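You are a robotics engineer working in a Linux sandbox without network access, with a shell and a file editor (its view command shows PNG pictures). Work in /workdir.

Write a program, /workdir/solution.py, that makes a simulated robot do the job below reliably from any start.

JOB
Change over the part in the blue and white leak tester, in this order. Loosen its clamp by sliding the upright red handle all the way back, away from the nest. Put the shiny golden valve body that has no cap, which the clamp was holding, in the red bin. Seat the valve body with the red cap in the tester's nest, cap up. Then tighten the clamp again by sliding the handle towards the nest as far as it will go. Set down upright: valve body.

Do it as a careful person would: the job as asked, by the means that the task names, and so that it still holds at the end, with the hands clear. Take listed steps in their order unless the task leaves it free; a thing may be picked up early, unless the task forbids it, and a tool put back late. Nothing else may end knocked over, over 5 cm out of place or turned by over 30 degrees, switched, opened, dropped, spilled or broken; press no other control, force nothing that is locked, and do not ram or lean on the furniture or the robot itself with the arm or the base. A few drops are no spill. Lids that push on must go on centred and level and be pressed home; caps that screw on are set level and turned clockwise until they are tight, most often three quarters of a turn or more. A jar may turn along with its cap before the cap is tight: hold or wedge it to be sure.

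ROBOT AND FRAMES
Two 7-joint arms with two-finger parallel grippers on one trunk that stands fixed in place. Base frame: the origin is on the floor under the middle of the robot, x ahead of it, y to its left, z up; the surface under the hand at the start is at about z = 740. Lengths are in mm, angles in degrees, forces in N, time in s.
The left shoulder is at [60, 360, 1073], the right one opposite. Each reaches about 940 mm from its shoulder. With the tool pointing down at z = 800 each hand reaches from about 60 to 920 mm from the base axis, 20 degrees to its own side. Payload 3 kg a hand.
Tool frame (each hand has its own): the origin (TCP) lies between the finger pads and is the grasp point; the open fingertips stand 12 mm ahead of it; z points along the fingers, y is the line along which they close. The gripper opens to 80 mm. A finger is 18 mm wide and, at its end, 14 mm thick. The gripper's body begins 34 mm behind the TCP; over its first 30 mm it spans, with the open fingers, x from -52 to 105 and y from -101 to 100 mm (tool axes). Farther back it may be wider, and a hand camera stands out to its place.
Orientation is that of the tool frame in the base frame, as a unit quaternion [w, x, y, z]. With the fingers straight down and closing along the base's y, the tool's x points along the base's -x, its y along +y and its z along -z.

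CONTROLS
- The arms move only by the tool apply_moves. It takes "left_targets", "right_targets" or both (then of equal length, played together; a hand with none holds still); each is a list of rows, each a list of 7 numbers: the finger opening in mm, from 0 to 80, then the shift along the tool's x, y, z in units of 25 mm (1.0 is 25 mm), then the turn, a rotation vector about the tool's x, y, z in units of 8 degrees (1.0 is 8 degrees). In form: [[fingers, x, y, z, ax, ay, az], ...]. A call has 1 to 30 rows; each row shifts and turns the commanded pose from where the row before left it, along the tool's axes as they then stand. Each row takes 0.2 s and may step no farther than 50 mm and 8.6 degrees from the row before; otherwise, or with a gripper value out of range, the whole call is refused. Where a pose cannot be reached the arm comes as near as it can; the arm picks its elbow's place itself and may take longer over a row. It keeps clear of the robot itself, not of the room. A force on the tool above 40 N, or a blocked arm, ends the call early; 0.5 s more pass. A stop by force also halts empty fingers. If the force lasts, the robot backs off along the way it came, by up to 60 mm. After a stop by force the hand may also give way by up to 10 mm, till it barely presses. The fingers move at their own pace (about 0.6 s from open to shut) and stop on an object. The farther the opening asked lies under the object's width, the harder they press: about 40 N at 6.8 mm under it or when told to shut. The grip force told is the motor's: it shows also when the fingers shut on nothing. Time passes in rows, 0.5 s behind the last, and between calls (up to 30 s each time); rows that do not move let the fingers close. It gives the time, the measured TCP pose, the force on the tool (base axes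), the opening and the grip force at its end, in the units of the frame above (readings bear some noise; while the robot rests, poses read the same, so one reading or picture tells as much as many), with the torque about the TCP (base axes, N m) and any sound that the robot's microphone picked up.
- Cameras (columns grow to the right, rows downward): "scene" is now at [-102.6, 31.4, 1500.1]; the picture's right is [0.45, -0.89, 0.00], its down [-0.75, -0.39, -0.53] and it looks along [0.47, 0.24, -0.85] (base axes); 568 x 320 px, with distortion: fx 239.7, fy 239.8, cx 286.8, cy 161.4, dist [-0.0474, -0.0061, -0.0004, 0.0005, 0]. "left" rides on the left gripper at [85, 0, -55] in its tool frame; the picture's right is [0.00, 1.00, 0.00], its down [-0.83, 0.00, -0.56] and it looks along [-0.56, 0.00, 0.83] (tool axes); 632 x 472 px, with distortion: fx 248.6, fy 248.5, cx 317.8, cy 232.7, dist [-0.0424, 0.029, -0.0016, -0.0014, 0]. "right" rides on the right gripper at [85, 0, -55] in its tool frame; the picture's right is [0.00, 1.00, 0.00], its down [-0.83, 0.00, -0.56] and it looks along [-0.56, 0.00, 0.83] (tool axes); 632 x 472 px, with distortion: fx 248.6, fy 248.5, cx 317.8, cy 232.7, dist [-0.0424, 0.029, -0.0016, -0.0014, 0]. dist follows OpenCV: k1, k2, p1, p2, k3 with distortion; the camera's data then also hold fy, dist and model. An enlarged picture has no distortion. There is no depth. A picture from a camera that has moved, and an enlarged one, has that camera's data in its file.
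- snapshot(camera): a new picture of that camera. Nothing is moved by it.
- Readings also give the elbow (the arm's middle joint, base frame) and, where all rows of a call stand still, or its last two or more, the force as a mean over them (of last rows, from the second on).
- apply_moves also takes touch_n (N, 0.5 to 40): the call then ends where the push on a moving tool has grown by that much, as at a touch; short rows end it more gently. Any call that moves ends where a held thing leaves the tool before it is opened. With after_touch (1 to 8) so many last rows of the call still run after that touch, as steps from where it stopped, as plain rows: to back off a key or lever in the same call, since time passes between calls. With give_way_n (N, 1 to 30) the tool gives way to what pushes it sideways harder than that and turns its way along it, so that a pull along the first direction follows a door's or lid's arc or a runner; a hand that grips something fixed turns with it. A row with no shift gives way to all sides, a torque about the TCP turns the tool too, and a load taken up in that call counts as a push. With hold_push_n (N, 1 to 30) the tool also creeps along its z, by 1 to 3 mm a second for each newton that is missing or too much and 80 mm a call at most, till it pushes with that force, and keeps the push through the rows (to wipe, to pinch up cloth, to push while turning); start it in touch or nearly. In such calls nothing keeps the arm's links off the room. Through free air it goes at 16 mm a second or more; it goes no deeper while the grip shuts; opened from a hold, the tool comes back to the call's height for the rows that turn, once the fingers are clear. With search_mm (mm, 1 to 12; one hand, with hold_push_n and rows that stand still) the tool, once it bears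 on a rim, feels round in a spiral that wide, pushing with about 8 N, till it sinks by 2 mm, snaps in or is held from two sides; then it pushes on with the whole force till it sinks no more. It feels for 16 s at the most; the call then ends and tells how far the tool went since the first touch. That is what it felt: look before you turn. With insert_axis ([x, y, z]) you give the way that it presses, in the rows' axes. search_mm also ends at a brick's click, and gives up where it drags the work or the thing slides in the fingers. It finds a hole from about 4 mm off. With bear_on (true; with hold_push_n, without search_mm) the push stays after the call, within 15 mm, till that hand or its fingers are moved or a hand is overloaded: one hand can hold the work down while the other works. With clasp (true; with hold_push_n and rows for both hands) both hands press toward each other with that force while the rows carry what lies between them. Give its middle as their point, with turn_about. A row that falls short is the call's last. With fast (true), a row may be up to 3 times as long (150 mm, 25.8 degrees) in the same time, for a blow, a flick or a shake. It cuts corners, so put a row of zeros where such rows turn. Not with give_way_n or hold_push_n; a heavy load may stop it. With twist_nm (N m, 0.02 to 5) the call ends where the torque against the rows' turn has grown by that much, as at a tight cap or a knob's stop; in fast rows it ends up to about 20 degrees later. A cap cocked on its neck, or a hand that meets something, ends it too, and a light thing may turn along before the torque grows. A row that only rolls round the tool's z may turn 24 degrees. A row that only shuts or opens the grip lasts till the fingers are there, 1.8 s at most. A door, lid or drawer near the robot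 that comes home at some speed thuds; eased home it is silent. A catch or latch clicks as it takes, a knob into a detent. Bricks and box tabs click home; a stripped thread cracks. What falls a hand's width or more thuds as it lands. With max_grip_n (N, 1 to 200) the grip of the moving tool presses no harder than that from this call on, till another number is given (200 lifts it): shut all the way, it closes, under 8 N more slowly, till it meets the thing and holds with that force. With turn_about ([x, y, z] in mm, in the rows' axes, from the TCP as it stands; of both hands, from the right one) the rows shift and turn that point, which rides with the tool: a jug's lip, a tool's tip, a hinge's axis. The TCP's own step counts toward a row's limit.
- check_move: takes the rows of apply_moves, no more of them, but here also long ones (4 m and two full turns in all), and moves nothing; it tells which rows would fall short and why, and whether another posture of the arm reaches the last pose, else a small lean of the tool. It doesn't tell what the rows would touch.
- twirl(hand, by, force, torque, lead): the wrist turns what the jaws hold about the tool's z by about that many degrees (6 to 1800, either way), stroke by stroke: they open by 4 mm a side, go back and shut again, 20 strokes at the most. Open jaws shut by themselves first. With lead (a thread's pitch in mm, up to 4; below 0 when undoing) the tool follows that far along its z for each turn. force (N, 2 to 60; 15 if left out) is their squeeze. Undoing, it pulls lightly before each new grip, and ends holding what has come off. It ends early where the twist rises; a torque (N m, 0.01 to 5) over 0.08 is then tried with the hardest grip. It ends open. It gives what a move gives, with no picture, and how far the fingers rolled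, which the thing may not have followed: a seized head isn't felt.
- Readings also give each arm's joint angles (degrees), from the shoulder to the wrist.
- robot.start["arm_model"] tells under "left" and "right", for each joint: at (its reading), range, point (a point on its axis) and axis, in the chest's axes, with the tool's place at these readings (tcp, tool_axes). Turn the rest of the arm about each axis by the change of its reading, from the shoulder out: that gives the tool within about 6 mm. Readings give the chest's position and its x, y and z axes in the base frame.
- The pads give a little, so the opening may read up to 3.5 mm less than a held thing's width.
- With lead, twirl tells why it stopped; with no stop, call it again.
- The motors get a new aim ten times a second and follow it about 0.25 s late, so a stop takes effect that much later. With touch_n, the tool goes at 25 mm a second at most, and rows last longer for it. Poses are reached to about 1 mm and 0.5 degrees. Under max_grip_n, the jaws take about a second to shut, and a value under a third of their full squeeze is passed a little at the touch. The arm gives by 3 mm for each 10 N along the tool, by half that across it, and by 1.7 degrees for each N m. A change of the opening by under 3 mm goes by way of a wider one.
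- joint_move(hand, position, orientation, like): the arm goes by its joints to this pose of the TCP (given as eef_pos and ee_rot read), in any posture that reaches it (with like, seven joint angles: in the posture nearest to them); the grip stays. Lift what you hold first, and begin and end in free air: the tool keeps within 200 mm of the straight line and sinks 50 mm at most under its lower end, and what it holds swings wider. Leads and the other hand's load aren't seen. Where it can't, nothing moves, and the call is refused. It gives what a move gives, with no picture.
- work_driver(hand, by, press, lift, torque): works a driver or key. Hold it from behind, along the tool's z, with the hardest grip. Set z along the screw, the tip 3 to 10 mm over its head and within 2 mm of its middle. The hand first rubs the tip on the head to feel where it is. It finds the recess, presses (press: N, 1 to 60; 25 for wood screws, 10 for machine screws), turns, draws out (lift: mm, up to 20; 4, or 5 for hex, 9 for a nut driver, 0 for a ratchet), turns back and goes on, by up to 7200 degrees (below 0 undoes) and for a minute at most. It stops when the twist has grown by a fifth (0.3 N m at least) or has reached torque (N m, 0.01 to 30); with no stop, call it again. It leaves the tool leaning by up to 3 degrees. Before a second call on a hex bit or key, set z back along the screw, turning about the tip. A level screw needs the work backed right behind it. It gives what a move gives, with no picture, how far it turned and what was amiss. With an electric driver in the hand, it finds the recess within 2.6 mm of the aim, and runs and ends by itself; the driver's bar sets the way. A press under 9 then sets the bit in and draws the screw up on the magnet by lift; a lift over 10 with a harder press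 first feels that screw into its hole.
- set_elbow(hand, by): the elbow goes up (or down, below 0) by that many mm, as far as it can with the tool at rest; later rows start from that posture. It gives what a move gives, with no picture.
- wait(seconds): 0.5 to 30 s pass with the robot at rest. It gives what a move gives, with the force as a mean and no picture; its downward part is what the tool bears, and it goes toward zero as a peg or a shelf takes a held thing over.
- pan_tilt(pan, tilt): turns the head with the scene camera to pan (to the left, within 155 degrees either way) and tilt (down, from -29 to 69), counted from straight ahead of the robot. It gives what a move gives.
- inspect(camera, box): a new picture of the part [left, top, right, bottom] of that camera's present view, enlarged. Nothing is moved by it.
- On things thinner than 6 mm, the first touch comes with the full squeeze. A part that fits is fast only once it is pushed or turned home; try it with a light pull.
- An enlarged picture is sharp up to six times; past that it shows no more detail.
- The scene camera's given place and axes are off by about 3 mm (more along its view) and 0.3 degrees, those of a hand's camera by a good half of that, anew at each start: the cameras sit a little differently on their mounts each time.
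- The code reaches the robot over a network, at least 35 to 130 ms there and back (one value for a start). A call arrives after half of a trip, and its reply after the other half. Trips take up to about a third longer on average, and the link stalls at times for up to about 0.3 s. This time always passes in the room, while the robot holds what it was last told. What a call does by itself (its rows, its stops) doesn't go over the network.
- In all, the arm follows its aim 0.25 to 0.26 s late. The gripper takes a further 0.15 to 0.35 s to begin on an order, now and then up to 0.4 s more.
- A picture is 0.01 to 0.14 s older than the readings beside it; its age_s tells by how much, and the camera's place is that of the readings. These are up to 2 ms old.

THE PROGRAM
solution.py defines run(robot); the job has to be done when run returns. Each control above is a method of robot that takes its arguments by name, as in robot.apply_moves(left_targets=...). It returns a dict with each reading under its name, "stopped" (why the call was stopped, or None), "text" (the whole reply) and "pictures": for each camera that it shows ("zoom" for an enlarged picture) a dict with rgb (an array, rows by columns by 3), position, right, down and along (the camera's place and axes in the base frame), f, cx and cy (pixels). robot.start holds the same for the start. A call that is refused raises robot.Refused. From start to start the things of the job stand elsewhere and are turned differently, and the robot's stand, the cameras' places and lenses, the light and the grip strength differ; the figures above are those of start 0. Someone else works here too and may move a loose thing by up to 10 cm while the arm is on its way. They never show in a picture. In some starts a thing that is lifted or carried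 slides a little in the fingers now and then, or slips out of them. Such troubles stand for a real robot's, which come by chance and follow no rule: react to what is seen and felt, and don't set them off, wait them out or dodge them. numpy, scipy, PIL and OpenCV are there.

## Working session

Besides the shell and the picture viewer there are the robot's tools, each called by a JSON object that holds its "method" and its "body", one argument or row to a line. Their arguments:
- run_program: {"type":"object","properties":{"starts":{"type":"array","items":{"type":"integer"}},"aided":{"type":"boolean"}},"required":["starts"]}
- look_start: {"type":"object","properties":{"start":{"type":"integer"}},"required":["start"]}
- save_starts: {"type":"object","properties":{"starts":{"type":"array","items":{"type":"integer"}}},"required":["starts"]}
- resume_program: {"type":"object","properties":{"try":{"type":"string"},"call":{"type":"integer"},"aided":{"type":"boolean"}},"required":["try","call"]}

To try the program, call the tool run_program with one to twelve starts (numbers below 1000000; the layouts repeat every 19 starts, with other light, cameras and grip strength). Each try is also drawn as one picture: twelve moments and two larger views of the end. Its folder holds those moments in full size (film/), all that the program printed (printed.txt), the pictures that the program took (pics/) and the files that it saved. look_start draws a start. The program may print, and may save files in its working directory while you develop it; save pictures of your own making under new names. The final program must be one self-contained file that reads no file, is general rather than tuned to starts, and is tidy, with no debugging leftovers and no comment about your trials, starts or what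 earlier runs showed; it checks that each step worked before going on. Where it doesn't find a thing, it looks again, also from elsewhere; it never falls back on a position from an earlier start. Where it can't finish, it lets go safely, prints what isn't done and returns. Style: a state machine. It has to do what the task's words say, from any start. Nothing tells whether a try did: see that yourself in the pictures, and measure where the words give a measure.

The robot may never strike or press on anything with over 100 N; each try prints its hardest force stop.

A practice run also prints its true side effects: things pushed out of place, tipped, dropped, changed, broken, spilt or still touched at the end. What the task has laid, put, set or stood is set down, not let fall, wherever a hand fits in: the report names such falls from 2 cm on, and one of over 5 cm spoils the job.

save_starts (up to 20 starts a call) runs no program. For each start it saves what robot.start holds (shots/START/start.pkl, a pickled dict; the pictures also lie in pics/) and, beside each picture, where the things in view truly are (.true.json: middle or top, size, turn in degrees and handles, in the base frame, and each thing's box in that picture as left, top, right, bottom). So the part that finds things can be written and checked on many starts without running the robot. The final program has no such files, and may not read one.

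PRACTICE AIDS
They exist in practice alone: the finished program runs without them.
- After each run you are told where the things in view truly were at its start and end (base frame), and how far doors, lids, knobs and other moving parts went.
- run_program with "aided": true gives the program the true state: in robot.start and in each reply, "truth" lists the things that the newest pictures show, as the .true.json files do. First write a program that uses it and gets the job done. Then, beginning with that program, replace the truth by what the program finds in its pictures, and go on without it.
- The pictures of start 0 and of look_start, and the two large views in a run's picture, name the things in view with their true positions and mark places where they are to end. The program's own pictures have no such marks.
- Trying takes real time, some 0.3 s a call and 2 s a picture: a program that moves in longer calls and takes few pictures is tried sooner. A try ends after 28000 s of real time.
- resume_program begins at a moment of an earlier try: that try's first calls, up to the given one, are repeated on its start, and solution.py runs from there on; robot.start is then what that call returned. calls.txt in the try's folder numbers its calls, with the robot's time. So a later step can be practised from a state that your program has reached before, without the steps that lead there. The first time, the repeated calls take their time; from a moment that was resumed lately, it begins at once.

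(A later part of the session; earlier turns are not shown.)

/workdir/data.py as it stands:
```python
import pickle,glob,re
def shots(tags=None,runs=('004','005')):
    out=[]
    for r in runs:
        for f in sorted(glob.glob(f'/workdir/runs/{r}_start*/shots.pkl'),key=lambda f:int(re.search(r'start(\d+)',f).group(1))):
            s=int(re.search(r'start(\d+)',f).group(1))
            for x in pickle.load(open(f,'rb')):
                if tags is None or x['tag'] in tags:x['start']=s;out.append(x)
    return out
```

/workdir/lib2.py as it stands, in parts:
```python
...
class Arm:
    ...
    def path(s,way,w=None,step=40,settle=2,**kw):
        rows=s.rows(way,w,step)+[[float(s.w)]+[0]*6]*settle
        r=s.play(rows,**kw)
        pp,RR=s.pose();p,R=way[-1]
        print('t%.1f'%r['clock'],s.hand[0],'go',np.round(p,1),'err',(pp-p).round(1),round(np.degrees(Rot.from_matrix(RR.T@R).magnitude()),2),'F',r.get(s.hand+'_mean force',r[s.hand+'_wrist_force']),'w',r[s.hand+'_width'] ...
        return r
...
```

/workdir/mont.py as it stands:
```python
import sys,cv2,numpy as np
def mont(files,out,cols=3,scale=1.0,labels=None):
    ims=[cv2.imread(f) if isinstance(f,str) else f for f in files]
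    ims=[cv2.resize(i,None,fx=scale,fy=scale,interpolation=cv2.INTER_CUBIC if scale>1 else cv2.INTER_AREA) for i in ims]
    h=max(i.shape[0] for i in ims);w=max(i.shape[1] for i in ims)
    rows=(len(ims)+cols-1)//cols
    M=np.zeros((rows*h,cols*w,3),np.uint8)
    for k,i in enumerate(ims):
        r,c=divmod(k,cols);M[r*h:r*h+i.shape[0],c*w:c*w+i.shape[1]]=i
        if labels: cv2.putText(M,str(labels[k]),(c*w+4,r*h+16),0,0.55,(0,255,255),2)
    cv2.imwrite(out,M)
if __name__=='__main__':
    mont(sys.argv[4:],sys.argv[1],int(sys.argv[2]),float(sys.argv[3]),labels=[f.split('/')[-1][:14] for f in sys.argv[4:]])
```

```bash
cd /workdir; mkdir -p src; cat > src/a_vision.py <<'E'
from collections import namedtuple

import cv2
import numpy as np
from scipy.spatial.transform import Rotation

BENCH = 740.0
UP = np.array([0.0, 0.0, 1.0])
DOWN = np.diag([-1.0, 1.0, -1.0])  # fingers down, closing along y, camera nearest the robot


# ---------------------------------------------------------------- geometry

def rot(axis, degrees):
    return Rotation.from_euler(axis, degrees, degrees=True).as_matrix()


def angle(a, b):
    return np.degrees(np.arccos(np.clip(a @ b / np.linalg.norm(a) / np.linalg.norm(b), -1, 1)))


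def heading(v):
    return np.degrees(np.arctan2(v[1], v[0]))


def wrap(degrees):
    return (degrees + 180) % 360 - 180


def ramp(x, low, high):
    return np.clip((x - low) / (high - low), 0, 1)


class Pose:
    """A place p and axes R (columns) in the base frame."""

    def __init__(self, p, R):
        self.p, self.R = np.array(p, float), R

    def __call__(self, points):
        return np.asarray(points, float) @ self.R.T + self.p

    def __mul__(self, other):
        return Pose(self(other.p), self.R @ other.R)

    def inverse(self):
        return Pose(-self.R.T @ self.p, self.R.T)

    def shifted(self, by):
        return Pose(self.p + by, self.R)

    def at_height(self, z):
        return Pose([self.p[0], self.p[1], z], self.R)


# ---------------------------------------------------------------- shapes
# A shape is a list of convex parts. A part without a colour only hides others.

Part = namedtuple("Part", "points colour")


def lathe(axis, centre, profile, sides=28):
    """Points of a round body; the profile lists (position along the axis, radius)."""
    turn = np.linspace(0, 2 * np.pi, sides, endpoint=False)
    rings = [np.c_[np.full(sides, along), r * np.cos(turn), r * np.sin(turn)] for along, r in profile]
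    order = {"x": [0, 1, 2], "y": [1, 0, 2], "z": [1, 2, 0]}[axis]
    return np.vstack(rings)[:, order] + centre


def box(xs, ys, zs):
    return np.array([[x, y, z] for x in xs for y in ys for z in zs], float)


# Valve frame: origin in the middle of the bore, x from the hexagon to the flange, z up the stem.
VALVE_RADIUS, VALVE_LENGTH, STEM_X = 20.8, 54.0, 6.0
VALVE_BODY = [
    Part(np.vstack([lathe("x", 0, [(-25.5, 21.5), (-14.5, 21.5)], 6), lathe("x", 0, [(-27, 17.3)])]), "gold"),
    Part(lathe("x", 0, [(-14, 17.3), (-11, 19.3), (-7, 20.3), (-3, 20.8), (26, 20.8), (27, 20)]), "gold"),
]
BARE_VALVE = VALVE_BODY + [Part(lathe("z", [STEM_X, 0, 0], [(18, 9), (34, 9)]), "gold")]
CAPPED_VALVE = VALVE_BODY + [Part(lathe("z", [STEM_X, 0, 0], [(24, 12.5), (36.5, 11.5), (37, 11)]), "red")]

# Bin frame: origin in the middle of its foot.
BIN_HEIGHT, BIN_FLOOR = 60.0, 4.0


def rounded_square(half, z, radius=5.0):
    turn = np.radians(np.arange(0, 360, 22.5) + 11.25)
    rim = np.c_[np.cos(turn), np.sin(turn)]
    return np.c_[np.sign(rim) * (half - radius) + radius * rim, np.full(len(rim), z)]


BIN = [Part(np.vstack([rounded_square(62.5, BIN_HEIGHT), rounded_square(56, 0)]), "red")]

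# Tester frame: origin in the middle of the nest's floor, x towards the cabinet, y the way the clamp shuts.
NEST_HEIGHT = 28.0
HANDLE_BACK, HANDLE_Z = -158.0, 78.0
SEATED = Pose([0, 0, VALVE_RADIUS], rot("z", -90))


def tester_shape(slide, loaded):
    parts = [
        Part(lathe("z", [0, HANDLE_BACK + slide, 0], [(56, 11), (95, 11), (98, 8)]), "red"),
        Part(lathe("y", [0, 0, 21], [(30, 17), (36, 17)]), "red"),
        Part(lathe("y", [0, slide, 21], [(-61, 17), (-56.5, 17)]), "red"),
        Part(lathe("y", [0, slide, 21], [(-69, 17), (-62, 17)]), None),
        Part(box([75], [-142, 58], [2, 112]), "white"),
    ]
    if loaded:
        parts += [Part(SEATED(part.points), None) for part in CAPPED_VALVE]
    return parts


def finger_shape(opening):
    """The pads and their levers in the tool frame, a little oversize."""
    parts = []
    for side in (-1, 1):
        y = side * (opening / 2 + np.array([-0.5, 15, 8, 20, 42]))
        parts.append(box([-10, 10], y[[0, 1]], [-10, 13]))
        parts.append(np.vstack([box([-11, 11], y[[2, 1]], [0]), box([-13, 13], y[[3, 4]], [-28, -40])]))
    return parts


# ---------------------------------------------------------------- pictures

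class View:
    """A hand camera's picture, undistorted, with colour maps and a mask of what the gripper leaves free."""

    def __init__(self, picture, tool, opening):
        self.origin = np.array(picture["position"], float)
        self.axes = np.array([picture["right"], picture["down"], picture["along"]], float)
        self.focal = np.array([picture["f"], picture.get("fy", picture["f"])], float)
        self.centre = np.array([picture["cx"], picture["cy"]], float)
        lens = np.array([[self.focal[0], 0, self.centre[0]], [0, self.focal[1], self.centre[1]], [0, 0, 1]])
        dist = np.array(picture.get("dist", np.zeros(5)), float)
        raw = np.asarray(picture["rgb"]).astype(np.float32)
        self.rgb = cv2.undistort(raw, lens, dist)
        free = (cv2.undistort(np.ones(raw.shape[:2], np.float32), lens, dist) > 0.99).astype(np.uint8)
        housing_row = int(self.project(tool([[30, 0, -32]]))[0, 1])
        free[housing_row:] = 0
        for points in finger_shape(opening):
            cv2.fillConvexPoly(free, cv2.convexHull(self.project(tool(points)).round().astype(np.int32)), 0)
        self.free = free.astype(np.float32)

        # The gripper's white housing along the picture's lower edge gives the colour cast.
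        rows, columns = free.shape
        housing = raw[rows - 16:, columns // 4:-columns // 4].reshape(-1, 3)
        unclipped = housing[housing.max(1) < 250]
        white = np.median(unclipped if len(unclipped) > 200 else housing, 0) + 1
        r, g, b = np.moveaxis(np.log(cv2.GaussianBlur(self.rgb, (0, 0), 0.6) * (white[1] / white) + 10), 2, 0)
        self.maps = {
            "gold": ramp(g - b, 0.18, 0.42) * ramp(r - g, -0.25, -0.05),
            "red": ramp(r - g, 0.4, 0.7) * (1 - ramp(g - b, 0.25, 0.5)),
            "blue": ramp(b - r, 0.45, 0.7) * ramp(b - g, 0.0, 0.1),
            "white": (1 - ramp(np.maximum(abs(b - r), abs(g - r)), 0.25, 0.5)) * ramp(g - np.median(g), -0.5, -0.2),
        }

    def depth(self, points):
        return (points - self.origin) @ self.axes[2]

    def project(self, points):
        local = (np.asarray(points, float) - self.origin) @ self.axes.T
        return local[..., :2] / np.maximum(local[..., 2:], 1.0) * self.focal + self.centre

    def ray(self, pixel):
        ray = np.append((np.asarray(pixel) - self.centre) / self.focal, 1.0) @ self.axes
        return ray / np.linalg.norm(ray)

    def at_height(self, pixel, z):
        ray = self.ray(pixel)
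        return self.origin + ray * (z - self.origin[2]) / min(ray[2], -0.05)

    @staticmethod
    def sample(image, pixels):
        grid = np.asarray(pixels, np.float32).reshape(len(pixels), -1, 2)
        values = cv2.remap(image, grid[..., 0], grid[..., 1], cv2.INTER_LINEAR)
        return values.reshape(np.shape(pixels)[:-1] + image.shape[2:])

    def blobs(self, *colours):
        """Connected patches of these colours as (centre pixel, area in pixels, mask), largest first."""
        mask = (sum(self.maps[c] for c in colours) * self.free > 0.5).astype(np.uint8)
        mask = cv2.morphologyEx(mask, cv2.MORPH_CLOSE, np.ones((3, 3), np.uint8))
        count, labels, stats, centres = cv2.connectedComponentsWithStats(mask)
        found = [(centres[k], stats[k, 4], labels == k) for k in range(1, count) if stats[k, 4] >= 25]
        return sorted(found, key=lambda blob: -blob[1])


def outline(view, parts, spacing=3.0):
    """Points on the visible outline of posed parts: (part, corner a, corner b, share of b, outward normal)."""
    hulls = []
    for part in parts:
        pixels = view.project(part.points)
        corners = cv2.convexHull(pixels.astype(np.float32), returnPoints=False)[:, 0]
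        edges = pixels[np.roll(corners, -1)] - pixels[corners]
        lengths = np.linalg.norm(edges, axis=1) + 1e-9
        normals = np.c_[edges[:, 1], -edges[:, 0]] / lengths[:, None]
        hulls.append((pixels, corners, lengths, normals, view.depth(part.points).mean()))
    found = []
    for i, (pixels, corners, lengths, normals, depth) in enumerate(hulls):
        if parts[i].colour is None or view.depth(parts[i].points).min() < 20:
            continue
        ends = np.cumsum(lengths)
        steps = np.linspace(0, ends[-1], int(np.clip(ends[-1] / spacing, 8, 150)), endpoint=False)
        edge = np.searchsorted(ends, steps, side="right")
        share = 1 - (ends[edge] - steps) / lengths[edge]
        a, b = corners[edge], np.roll(corners, -1)[edge]
        spots = pixels[a] + share[:, None] * (pixels[b] - pixels[a])
        keep = view.sample(view.free, spots) > 0.99
        for j, (others, other_corners, _, other_normals, other_depth) in enumerate(hulls):
            if j != i and (parts[j].colour in (parts[i].colour, None) or other_depth < depth):
                outside = spots @ other_normals.T - np.sum(others[other_corners] * other_normals, 1)
                keep &= outside.max(1) > 1.0
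        if keep.any():
            found.append((i, a[keep], b[keep], share[keep, None], normals[edge[keep]]))
    return found


def find_edges(view, colour, spots, normals, reach):
    """How far along each normal the colour ends, in pixels, and whether such an edge is there at all."""
    half = 5
    steps = np.arange(-2 * reach - half, 2 * reach + half + 1) / 2
    lines = spots[:, None] + steps[:, None] * normals[:, None]
    sums = np.cumsum(np.pad(view.sample(view.maps[colour], lines), ((0, 0), (1, 0))), 1)
    at = np.arange(half, len(steps) - half)
    drop = (sums[:, at] - sums[:, at - half] - sums[:, at + half + 1] + sums[:, at + 1]) / half
    best = np.argmax(drop * (1 - 0.3 * abs(steps[at]) / reach), 1)
    rows = np.arange(len(spots))
    window = (rows[:, None], at[best, None] + np.arange(-half, half + 1))
    good = (drop[rows, best] > 0.35) & (view.sample(view.free, lines)[window].min(1) > 0.99)
    # The edge lies where the picture is half way from the inner to the outer colour.
    rgb = view.sample(view.rgb, lines)[window]
    contrast = rgb[:, 0] - rgb[:, -1]
    inner = np.einsum("nkc,nc->nk", rgb - rgb[:, -1:], contrast) / (np.sum(contrast ** 2, 1)[:, None] + 1)
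    return steps[at[best]] + (np.clip(inner, 0, 1).sum(1) - half - 0.5) / 2, good


def fit(views, posed, leeway, reaches=(10, 7, 5, 4, 3, 3)):
    """Finds the numbers x for which the outline of posed(x) lies on the pictures' colour edges.

    leeway says how far from 0 each number may well be. Also returns the share of the outline that matches.
    """
    leeway = np.array(leeway, float)
    x, match = np.zeros(len(leeway)), 0.0
    for reach in reaches:
        variants = [posed(x)] + [posed(x + 0.1 * unit) for unit in np.eye(len(x))]
        slopes, gaps, total = [], [], 0
        for view in views:
            for i, a, b, share, normals in outline(view, variants[0]):
                ends = view.project(np.array([variant[i].points for variant in variants]))
                spots = ends[:, a] * (1 - share) + ends[:, b] * share
                gap, good = find_edges(view, variants[0][i].colour, spots[0], normals, reach)
                slopes.append(np.einsum("knc,nc->nk", spots[1:] - spots[0], normals)[good] / 0.1)
                gaps.append(gap[good])
                total += len(gap)
        if sum(map(len, gaps)) < 12:
            return x, 0.0
        slopes, gaps = np.vstack(slopes), np.concatenate(gaps)
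        step = np.zeros(len(x))
        for _ in range(5):
            weight = 0.25 / (1 + ((gaps - slopes @ step) / (0.25 * reach)) ** 2)
            step = np.linalg.solve(slopes.T @ (slopes * weight[:, None]) + np.diag(leeway ** -2),
                                   slopes.T @ (weight * gaps) - x / leeway ** 2)
        x = x + step
        match = np.sum(abs(gaps - slopes @ step) < 1.5) / total
    return x, match


def place(shape, pose):
    return [Part(pose(part.points), part.colour) for part in shape]


def fit_pose(views, shape, guess, leeway, **options):
    """Refines a rigid thing's pose; leeway is for the shifts (mm) and turns (degrees) along the base's axes."""
    def pose(x):
        return Pose(guess.p + x[:3], Rotation.from_rotvec(x[3:], degrees=True).as_matrix() @ guess.R)

    x, match = fit(views, lambda x: place(shape, pose(x)), leeway, **options)
    return pose(x), match


def fit_tester(views, guess, slide, loaded):
    """Refines the tester's pose and the clamp's travel from the handle, the seals and the front panel."""
    def pose(x):
        return Pose(guess.p + x[:3], rot("z", x[3]) @ guess.R)

    x, match = fit(views, lambda x: place(tester_shape(slide + x[4], loaded), pose(x)), [20, 20, 2, 10, 20])
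    return pose(x), slide + x[4], match
E
cat > dbg.py <<'E'
import sys;sys.path.insert(0,'src')
from data import *
from mont import mont
import glob
for f in sorted(glob.glob('/workdir/src/[ab]_*.py')):exec(open(f).read())
def mkview(x):return View(x['pic'],Pose(*x['tcp']),x['width'])
def draw(v,parts=(),maps=False,crop=None,s=2):
    im=v.rgb[:,:,::-1].clip(0,255).astype(np.uint8).copy()
    if maps:
        m=v.maps;im=(np.dstack([m['blue']+0.4*m['white'],m['gold']+0.4*m['white'],m['red']+m['gold']+0.4*m['white']]).clip(0,1)*255*(0.4+0.6*v.free[...,None])).astype(np.uint8)
    im=cv2.resize(im,None,fx=s,fy=s,interpolation=cv2.INTER_CUBIC)
    for i,a,b,sh,n in outline(v,parts):
        P=v.project(parts[i].points);sp=P[a]*(1-sh)+P[b]*sh
        for p in sp:cv2.circle(im,tuple(int(t) for t in ((p+0.5)*s-0.5).round()),1,(0,255,0),-1)
    if crop:im=im[int(crop[1]*s):int(crop[3]*s),int(crop[0]*s):int(crop[2]*s)]
    return im[::-1,::-1].copy()
def true_tester(x):return Pose(x['truth']['leak tester nest']['top'],np.eye(3))
def true_valve(x,name):
    t=x['truth'][name];R=rot('z',t['yaw']);return Pose(np.array(t['centre'])-[0,0,6.4],R)
def true_bin(x):
    t=x['truth']['scrap bin'];return Pose(np.array(t['centre'])-[0,0,30],rot('z',t['yaw']))
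E
cat > t4.py <<'E'
exec(open('dbg.py').read())
ims=[]
for tag,k in[('survey',2),('tester',0),('over bin',2),('in bin',4),('over nest',5),('end',9)]:
    x=shots([tag])[k];ims.append(draw(mkview(x),maps=True,s=1))
mont(ims,'v/a.png',3,1)
ims=[]
x=shots(['tester'])[3];v=mkview(x);ims.append(draw(v,place(tester_shape(27,True),true_tester(x)),crop=(170,170,450,420),s=3.4))
x=shots(['empty nest'])[3];v=mkview(x);ims.append(draw(v,place(tester_shape(0,False),true_tester(x)),crop=(70,120,450,420),s=2.6))
mont(ims,'v/b.png',2,1)
E
python3 t4.py
```

```text
(no output)
```

View /workdir/v/a.png

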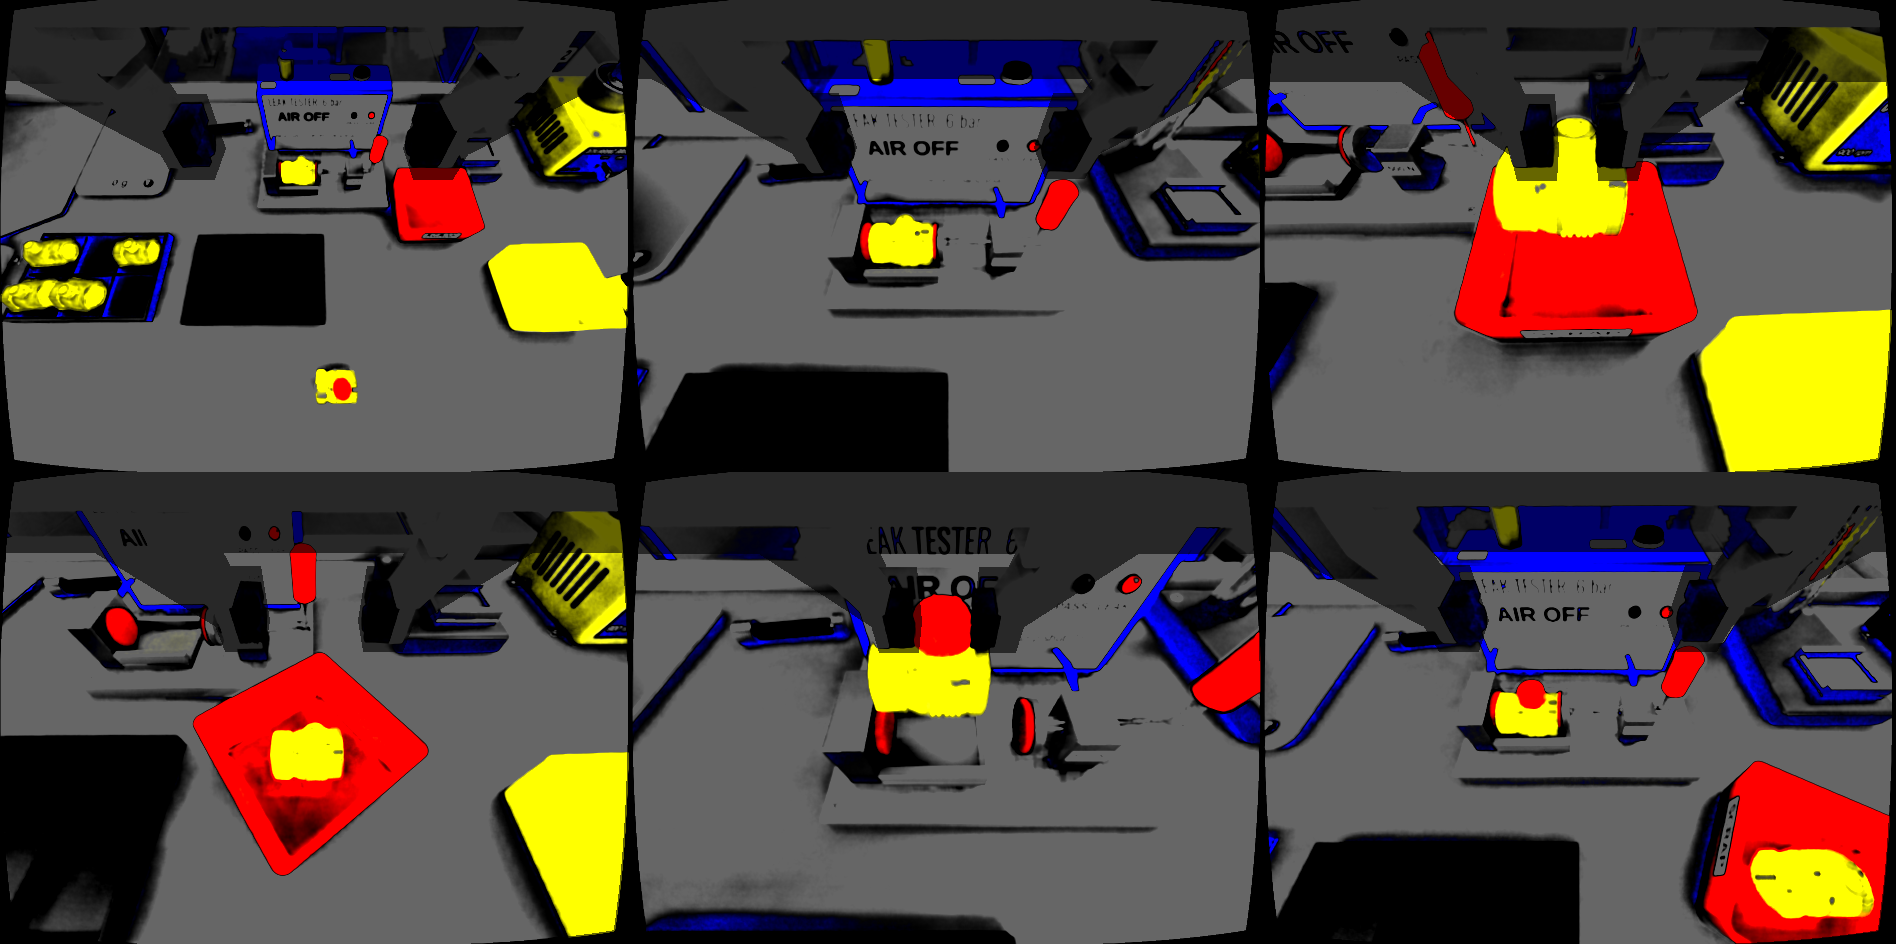

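View /workdir/v/b.png

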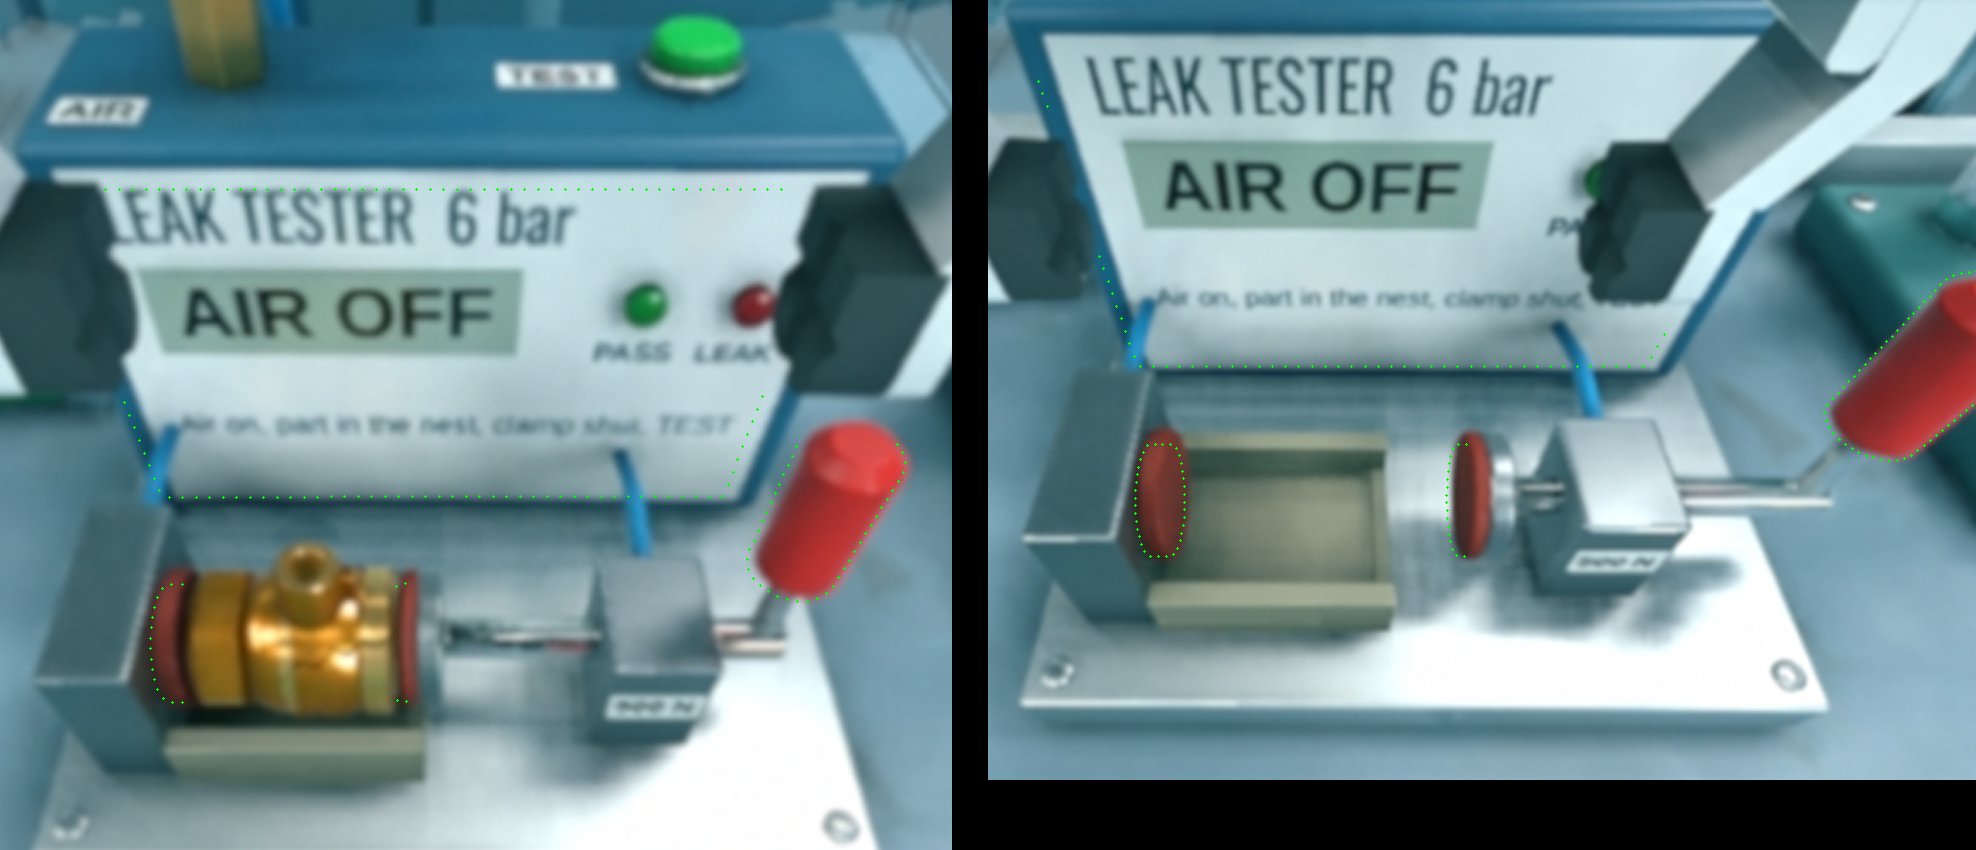

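```bash
cd /workdir && ls && cat src/a_vision.py && cat dbg.py && cat data.py
```

```text
aided1.py
data.py
dbg.py
geo.py
lib2.py
lib_motion.py
mont.py
pics
runs
shots
solution.py
src
start0
summ.py
t1.py
t2.py
t3.py
t4.py
v
from collections import namedtuple

import cv2
import numpy as np
from scipy.spatial.transform import Rotation

BENCH = 740.0
UP = np.array([0.0, 0.0, 1.0])
DOWN = np.diag([-1.0, 1.0, -1.0])  # fingers down, closing along y, camera nearest the robot


# ---------------------------------------------------------------- geometry

def rot(axis, degrees):
    return Rotation.from_euler(axis, degrees, degrees=True).as_matrix()


def angle(a, b):
    return np.degrees(np.arccos(np.clip(a @ b / np.linalg.norm(a) / np.linalg.norm(b), -1, 1)))


def heading(v):
    return np.degrees(np.arctan2(v[1], v[0]))


def wrap(degrees):
    return (degrees + 180) % 360 - 180


def ramp(x, low, high):
    return np.clip((x - low) / (high - low), 0, 1)


class Pose:
    """A place p and axes R (columns) in the base frame."""

    def __init__(self, p, R):
        self.p, self.R = np.array(p, float), R

    def __call__(self, points):
        return np.asarray(points, float) @ self.R.T + self.p

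    def __mul__(self, other):
        return Pose(self(other.p), self.R @ other.R)

    def inverse(self):
        return Pose(-self.R.T @ self.p, self.R.T)

    def shifted(self, by):
        return Pose(self.p + by, self.R)

    def at_height(self, z):
        return Pose([self.p[0], self.p[1], z], self.R)


# ---------------------------------------------------------------- shapes
# A shape is a list of convex parts. A part without a colour only hides others.

Part = namedtuple("Part", "points colour")


def lathe(axis, centre, profile, sides=28):
    """Points of a round body; the profile lists (position along the axis, radius)."""
    turn = np.linspace(0, 2 * np.pi, sides, endpoint=False)
    rings = [np.c_[np.full(sides, along), r * np.cos(turn), r * np.sin(turn)] for along, r in profile]
    order = {"x": [0, 1, 2], "y": [1, 0, 2], "z": [1, 2, 0]}[axis]
    return np.vstack(rings)[:, order] + centre


def box(xs, ys, zs):
    return np.array([[x, y, z] for x in xs for y in ys for z in zs], float)


# Valve frame: origin in the middle of the bore, x from the hexagon to the flange, z up the stem.
VALVE_RADIUS, VALVE_LENGTH, STEM_X = 20.8, 54.0, 6.0
VALVE_BODY = [
    Part(np.vstack([lathe("x", 0, [(-25.5, 21.5), (-14.5, 21.5)], 6), lathe("x", 0, [(-27, 17.3)])]), "gold"),
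    Part(lathe("x", 0, [(-14, 17.3), (-11, 19.3), (-7, 20.3), (-3, 20.8), (26, 20.8), (27, 20)]), "gold"),
]
BARE_VALVE = VALVE_BODY + [Part(lathe("z", [STEM_X, 0, 0], [(18, 9), (34, 9)]), "gold")]
CAPPED_VALVE = VALVE_BODY + [Part(lathe("z", [STEM_X, 0, 0], [(24, 12.5), (36.5, 11.5), (37, 11)]), "red")]

# Bin frame: origin in the middle of its foot.
BIN_HEIGHT, BIN_FLOOR = 60.0, 4.0


def rounded_square(half, z, radius=5.0):
    turn = np.radians(np.arange(0, 360, 22.5) + 11.25)
    rim = np.c_[np.cos(turn), np.sin(turn)]
    return np.c_[np.sign(rim) * (half - radius) + radius * rim, np.full(len(rim), z)]


BIN = [Part(np.vstack([rounded_square(62.5, BIN_HEIGHT), rounded_square(56, 0)]), "red")]

# Tester frame: origin in the middle of the nest's floor, x towards the cabinet, y the way the clamp shuts.
NEST_HEIGHT = 28.0
HANDLE_BACK, HANDLE_Z = -158.0, 78.0
SEATED = Pose([0, 0, VALVE_RADIUS], rot("z", -90))


def tester_shape(slide, loaded):
    parts = [
        Part(lathe("z", [0, HANDLE_BACK + slide, 0], [(56, 11), (95, 11), (98, 8)]), "red"),
        Part(lathe("y", [0, 0, 21], [(30, 17), (36, 17)]), "red"),
        Part(lathe("y", [0, slide, 21], [(-61, 17), (-56.5, 17)]), "red"),
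        Part(lathe("y", [0, slide, 21], [(-69, 17), (-62, 17)]), None),
        Part(box([75], [-142, 58], [2, 112]), "white"),
    ]
    if loaded:
        parts += [Part(SEATED(part.points), None) for part in CAPPED_VALVE]
    return parts


def finger_shape(opening):
    """The pads and their levers in the tool frame, a little oversize."""
    parts = []
    for side in (-1, 1):
        y = side * (opening / 2 + np.array([-0.5, 15, 8, 20, 42]))
        parts.append(box([-10, 10], y[[0, 1]], [-10, 13]))
        parts.append(np.vstack([box([-11, 11], y[[2, 1]], [0]), box([-13, 13], y[[3, 4]], [-28, -40])]))
    return parts


# ---------------------------------------------------------------- pictures

class View:
    """A hand camera's picture, undistorted, with colour maps and a mask of what the gripper leaves free."""

    def __init__(self, picture, tool, opening):
        self.origin = np.array(picture["position"], float)
        self.axes = np.array([picture["right"], picture["down"], picture["along"]], float)
        self.focal = np.array([picture["f"], picture.get("fy", picture["f"])], float)
        self.centre = np.array([picture["cx"], picture["cy"]], float)
        lens = np.array([[self.focal[0], 0, self.centre[0]], [0, self.focal[1], self.centre[1]], [0, 0, 1]])
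        dist = np.array(picture.get("dist", np.zeros(5)), float)
        raw = np.asarray(picture["rgb"]).astype(np.float32)
        self.rgb = cv2.undistort(raw, lens, dist)
        free = (cv2.undistort(np.ones(raw.shape[:2], np.float32), lens, dist) > 0.99).astype(np.uint8)
        housing_row = int(self.project(tool([[30, 0, -32]]))[0, 1])
        free[housing_row:] = 0
        for points in finger_shape(opening):
            cv2.fillConvexPoly(free, cv2.convexHull(self.project(tool(points)).round().astype(np.int32)), 0)
        self.free = free.astype(np.float32)

        # The gripper's white housing along the picture's lower edge gives the colour cast.
        rows, columns = free.shape
        housing = raw[rows - 16:, columns // 4:-columns // 4].reshape(-1, 3)
        unclipped = housing[housing.max(1) < 250]
        white = np.median(unclipped if len(unclipped) > 200 else housing, 0) + 1
        r, g, b = np.moveaxis(np.log(cv2.GaussianBlur(self.rgb, (0, 0), 0.6) * (white[1] / white) + 10), 2, 0)
        self.maps = {
            "gold": ramp(g - b, 0.18, 0.42) * ramp(r - g, -0.25, -0.05),
            "red": ramp(r - g, 0.4, 0.7) * (1 - ramp(g - b, 0.25, 0.5)),
            "blue": ramp(b - r, 0.45, 0.7) * ramp(b - g, 0.0, 0.1),
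            "white": (1 - ramp(np.maximum(abs(b - r), abs(g - r)), 0.25, 0.5)) * ramp(g - np.median(g), -0.5, -0.2),
        }

    def depth(self, points):
        return (points - self.origin) @ self.axes[2]

    def project(self, points):
        local = (np.asarray(points, float) - self.origin) @ self.axes.T
        return local[..., :2] / np.maximum(local[..., 2:], 1.0) * self.focal + self.centre

    def ray(self, pixel):
        ray = np.append((np.asarray(pixel) - self.centre) / self.focal, 1.0) @ self.axes
        return ray / np.linalg.norm(ray)

    def at_height(self, pixel, z):
        ray = self.ray(pixel)
        return self.origin + ray * (z - self.origin[2]) / min(ray[2], -0.05)

    @staticmethod
    def sample(image, pixels):
        grid = np.asarray(pixels, np.float32).reshape(len(pixels), -1, 2)
        values = cv2.remap(image, grid[..., 0], grid[..., 1], cv2.INTER_LINEAR)
        return values.reshape(np.shape(pixels)[:-1] + image.shape[2:])

    def blobs(self, *colours):
        """Connected patches of these colours as (centre pixel, area in pixels, mask), largest first."""
        mask = (sum(self.maps[c] for c in colours) * self.free > 0.5).astype(np.uint8)
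        mask = cv2.morphologyEx(mask, cv2.MORPH_CLOSE, np.ones((3, 3), np.uint8))
        count, labels, stats, centres = cv2.connectedComponentsWithStats(mask)
        found = [(centres[k], stats[k, 4], labels == k) for k in range(1, count) if stats[k, 4] >= 25]
        return sorted(found, key=lambda blob: -blob[1])


def outline(view, parts, spacing=3.0):
    """Points on the visible outline of posed parts: (part, corner a, corner b, share of b, outward normal)."""
    hulls = []
    for part in parts:
        pixels = view.project(part.points)
        corners = cv2.convexHull(pixels.astype(np.float32), returnPoints=False)[:, 0]
        edges = pixels[np.roll(corners, -1)] - pixels[corners]
        lengths = np.linalg.norm(edges, axis=1) + 1e-9
        normals = np.c_[edges[:, 1], -edges[:, 0]] / lengths[:, None]
        hulls.append((pixels, corners, lengths, normals, view.depth(part.points).mean()))
    found = []
    for i, (pixels, corners, lengths, normals, depth) in enumerate(hulls):
        if parts[i].colour is None or view.depth(parts[i].points).min() < 20:
            continue
        ends = np.cumsum(lengths)
        steps = np.linspace(0, ends[-1], int(np.clip(ends[-1] / spacing, 8, 150)), endpoint=False)
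        edge = np.searchsorted(ends, steps, side="right")
        share = 1 - (ends[edge] - steps) / lengths[edge]
        a, b = corners[edge], np.roll(corners, -1)[edge]
        spots = pixels[a] + share[:, None] * (pixels[b] - pixels[a])
        keep = view.sample(view.free, spots) > 0.99
        for j, (others, other_corners, _, other_normals, other_depth) in enumerate(hulls):
            if j != i and (parts[j].colour in (parts[i].colour, None) or other_depth < depth):
                outside = spots @ other_normals.T - np.sum(others[other_corners] * other_normals, 1)
                keep &= outside.max(1) > 1.0
        if keep.any():
            found.append((i, a[keep], b[keep], share[keep, None], normals[edge[keep]]))
    return found


def find_edges(view, colour, spots, normals, reach):
    """How far along each normal the colour ends, in pixels, and whether such an edge is there at all."""
    half = 5
    steps = np.arange(-2 * reach - half, 2 * reach + half + 1) / 2
    lines = spots[:, None] + steps[:, None] * normals[:, None]
    sums = np.cumsum(np.pad(view.sample(view.maps[colour], lines), ((0, 0), (1, 0))), 1)
    at = np.arange(half, len(steps) - half)
    drop = (sums[:, at] - sums[:, at - half] - sums[:, at + half + 1] + sums[:, at + 1]) / half
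    best = np.argmax(drop * (1 - 0.3 * abs(steps[at]) / reach), 1)
    rows = np.arange(len(spots))
    window = (rows[:, None], at[best, None] + np.arange(-half, half + 1))
    good = (drop[rows, best] > 0.35) & (view.sample(view.free, lines)[window].min(1) > 0.99)
    # The edge lies where the picture is half way from the inner to the outer colour.
    rgb = view.sample(view.rgb, lines)[window]
    contrast = rgb[:, 0] - rgb[:, -1]
    inner = np.einsum("nkc,nc->nk", rgb - rgb[:, -1:], contrast) / (np.sum(contrast ** 2, 1)[:, None] + 1)
    return steps[at[best]] + (np.clip(inner, 0, 1).sum(1) - half - 0.5) / 2, good


def fit(views, posed, leeway, reaches=(10, 7, 5, 4, 3, 3)):
    """Finds the numbers x for which the outline of posed(x) lies on the pictures' colour edges.

    leeway says how far from 0 each number may well be. Also returns the share of the outline that matches.
    """
    leeway = np.array(leeway, float)
    x, match = np.zeros(len(leeway)), 0.0
    for reach in reaches:
        variants = [posed(x)] + [posed(x + 0.1 * unit) for unit in np.eye(len(x))]
        slopes, gaps, total = [], [], 0
        for view in views:
            for i, a, b, share, normals in outline(view, variants[0]):
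                ends = view.project(np.array([variant[i].points for variant in variants]))
                spots = ends[:, a] * (1 - share) + ends[:, b] * share
                gap, good = find_edges(view, variants[0][i].colour, spots[0], normals, reach)
                slopes.append(np.einsum("knc,nc->nk", spots[1:] - spots[0], normals)[good] / 0.1)
                gaps.append(gap[good])
                total += len(gap)
        if sum(map(len, gaps)) < 12:
            return x, 0.0
        slopes, gaps = np.vstack(slopes), np.concatenate(gaps)
        step = np.zeros(len(x))
        for _ in range(5):
            weight = 0.25 / (1 + ((gaps - slopes @ step) / (0.25 * reach)) ** 2)
            step = np.linalg.solve(slopes.T @ (slopes * weight[:, None]) + np.diag(leeway ** -2),
                                   slopes.T @ (weight * gaps) - x / leeway ** 2)
        x = x + step
        match = np.sum(abs(gaps - slopes @ step) < 1.5) / total
    return x, match


def place(shape, pose):
    return [Part(pose(part.points), part.colour) for part in shape]


def fit_pose(views, shape, guess, leeway, **options):
    """Refines a rigid thing's pose; leeway is for the shifts (mm) and turns (degrees) along the base's axes."""
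    def pose(x):
        return Pose(guess.p + x[:3], Rotation.from_rotvec(x[3:], degrees=True).as_matrix() @ guess.R)

    x, match = fit(views, lambda x: place(shape, pose(x)), leeway, **options)
    return pose(x), match


def fit_tester(views, guess, slide, loaded):
    """Refines the tester's pose and the clamp's travel from the handle, the seals and the front panel."""
    def pose(x):
        return Pose(guess.p + x[:3], rot("z", x[3]) @ guess.R)

    x, match = fit(views, lambda x: place(tester_shape(slide + x[4], loaded), pose(x)), [20, 20, 2, 10, 20])
    return pose(x), slide + x[4], match
import sys;sys.path.insert(0,'src')
from data import *
from mont import mont
import glob
for f in sorted(glob.glob('/workdir/src/[ab]_*.py')):exec(open(f).read())
def mkview(x):return View(x['pic'],Pose(*x['tcp']),x['width'])
def draw(v,parts=(),maps=False,crop=None,s=2):
    im=v.rgb[:,:,::-1].clip(0,255).astype(np.uint8).copy()
    if maps:
        m=v.maps;im=(np.dstack([m['blue']+0.4*m['white'],m['gold']+0.4*m['white'],m['red']+m['gold']+0.4*m['white']]).clip(0,1)*255*(0.4+0.6*v.free[...,None])).astype(np.uint8)
    im=cv2.resize(im,None,fx=s,fy=s,interpolation=cv2.INTER_CUBIC)
    for i,a,b,sh,n in outline(v,parts):
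        P=v.project(parts[i].points);sp=P[a]*(1-sh)+P[b]*sh
        for p in sp:cv2.circle(im,tuple(int(t) for t in ((p+0.5)*s-0.5).round()),1,(0,255,0),-1)
    if crop:im=im[int(crop[1]*s):int(crop[3]*s),int(crop[0]*s):int(crop[2]*s)]
    return im[::-1,::-1].copy()
def true_tester(x):return Pose(x['truth']['leak tester nest']['top'],np.eye(3))
def true_valve(x,name):
    t=x['truth'][name];R=rot('z',t['yaw']);return Pose(np.array(t['centre'])-[0,0,6.4],R)
def true_bin(x):
    t=x['truth']['scrap bin'];return Pose(np.array(t['centre'])-[0,0,30],rot('z',t['yaw']))
import pickle,glob,re
def shots(tags=None,runs=('004','005')):
    out=[]
    for r in runs:
        for f in sorted(glob.glob(f'/workdir/runs/{r}_start*/shots.pkl'),key=lambda f:int(re.search(r'start(\d+)',f).group(1))):
            s=int(re.search(r'start(\d+)',f).group(1))
            for x in pickle.load(open(f,'rb')):
                if tags is None or x['tag'] in tags:x['start']=s;out.append(x)
    return out
```

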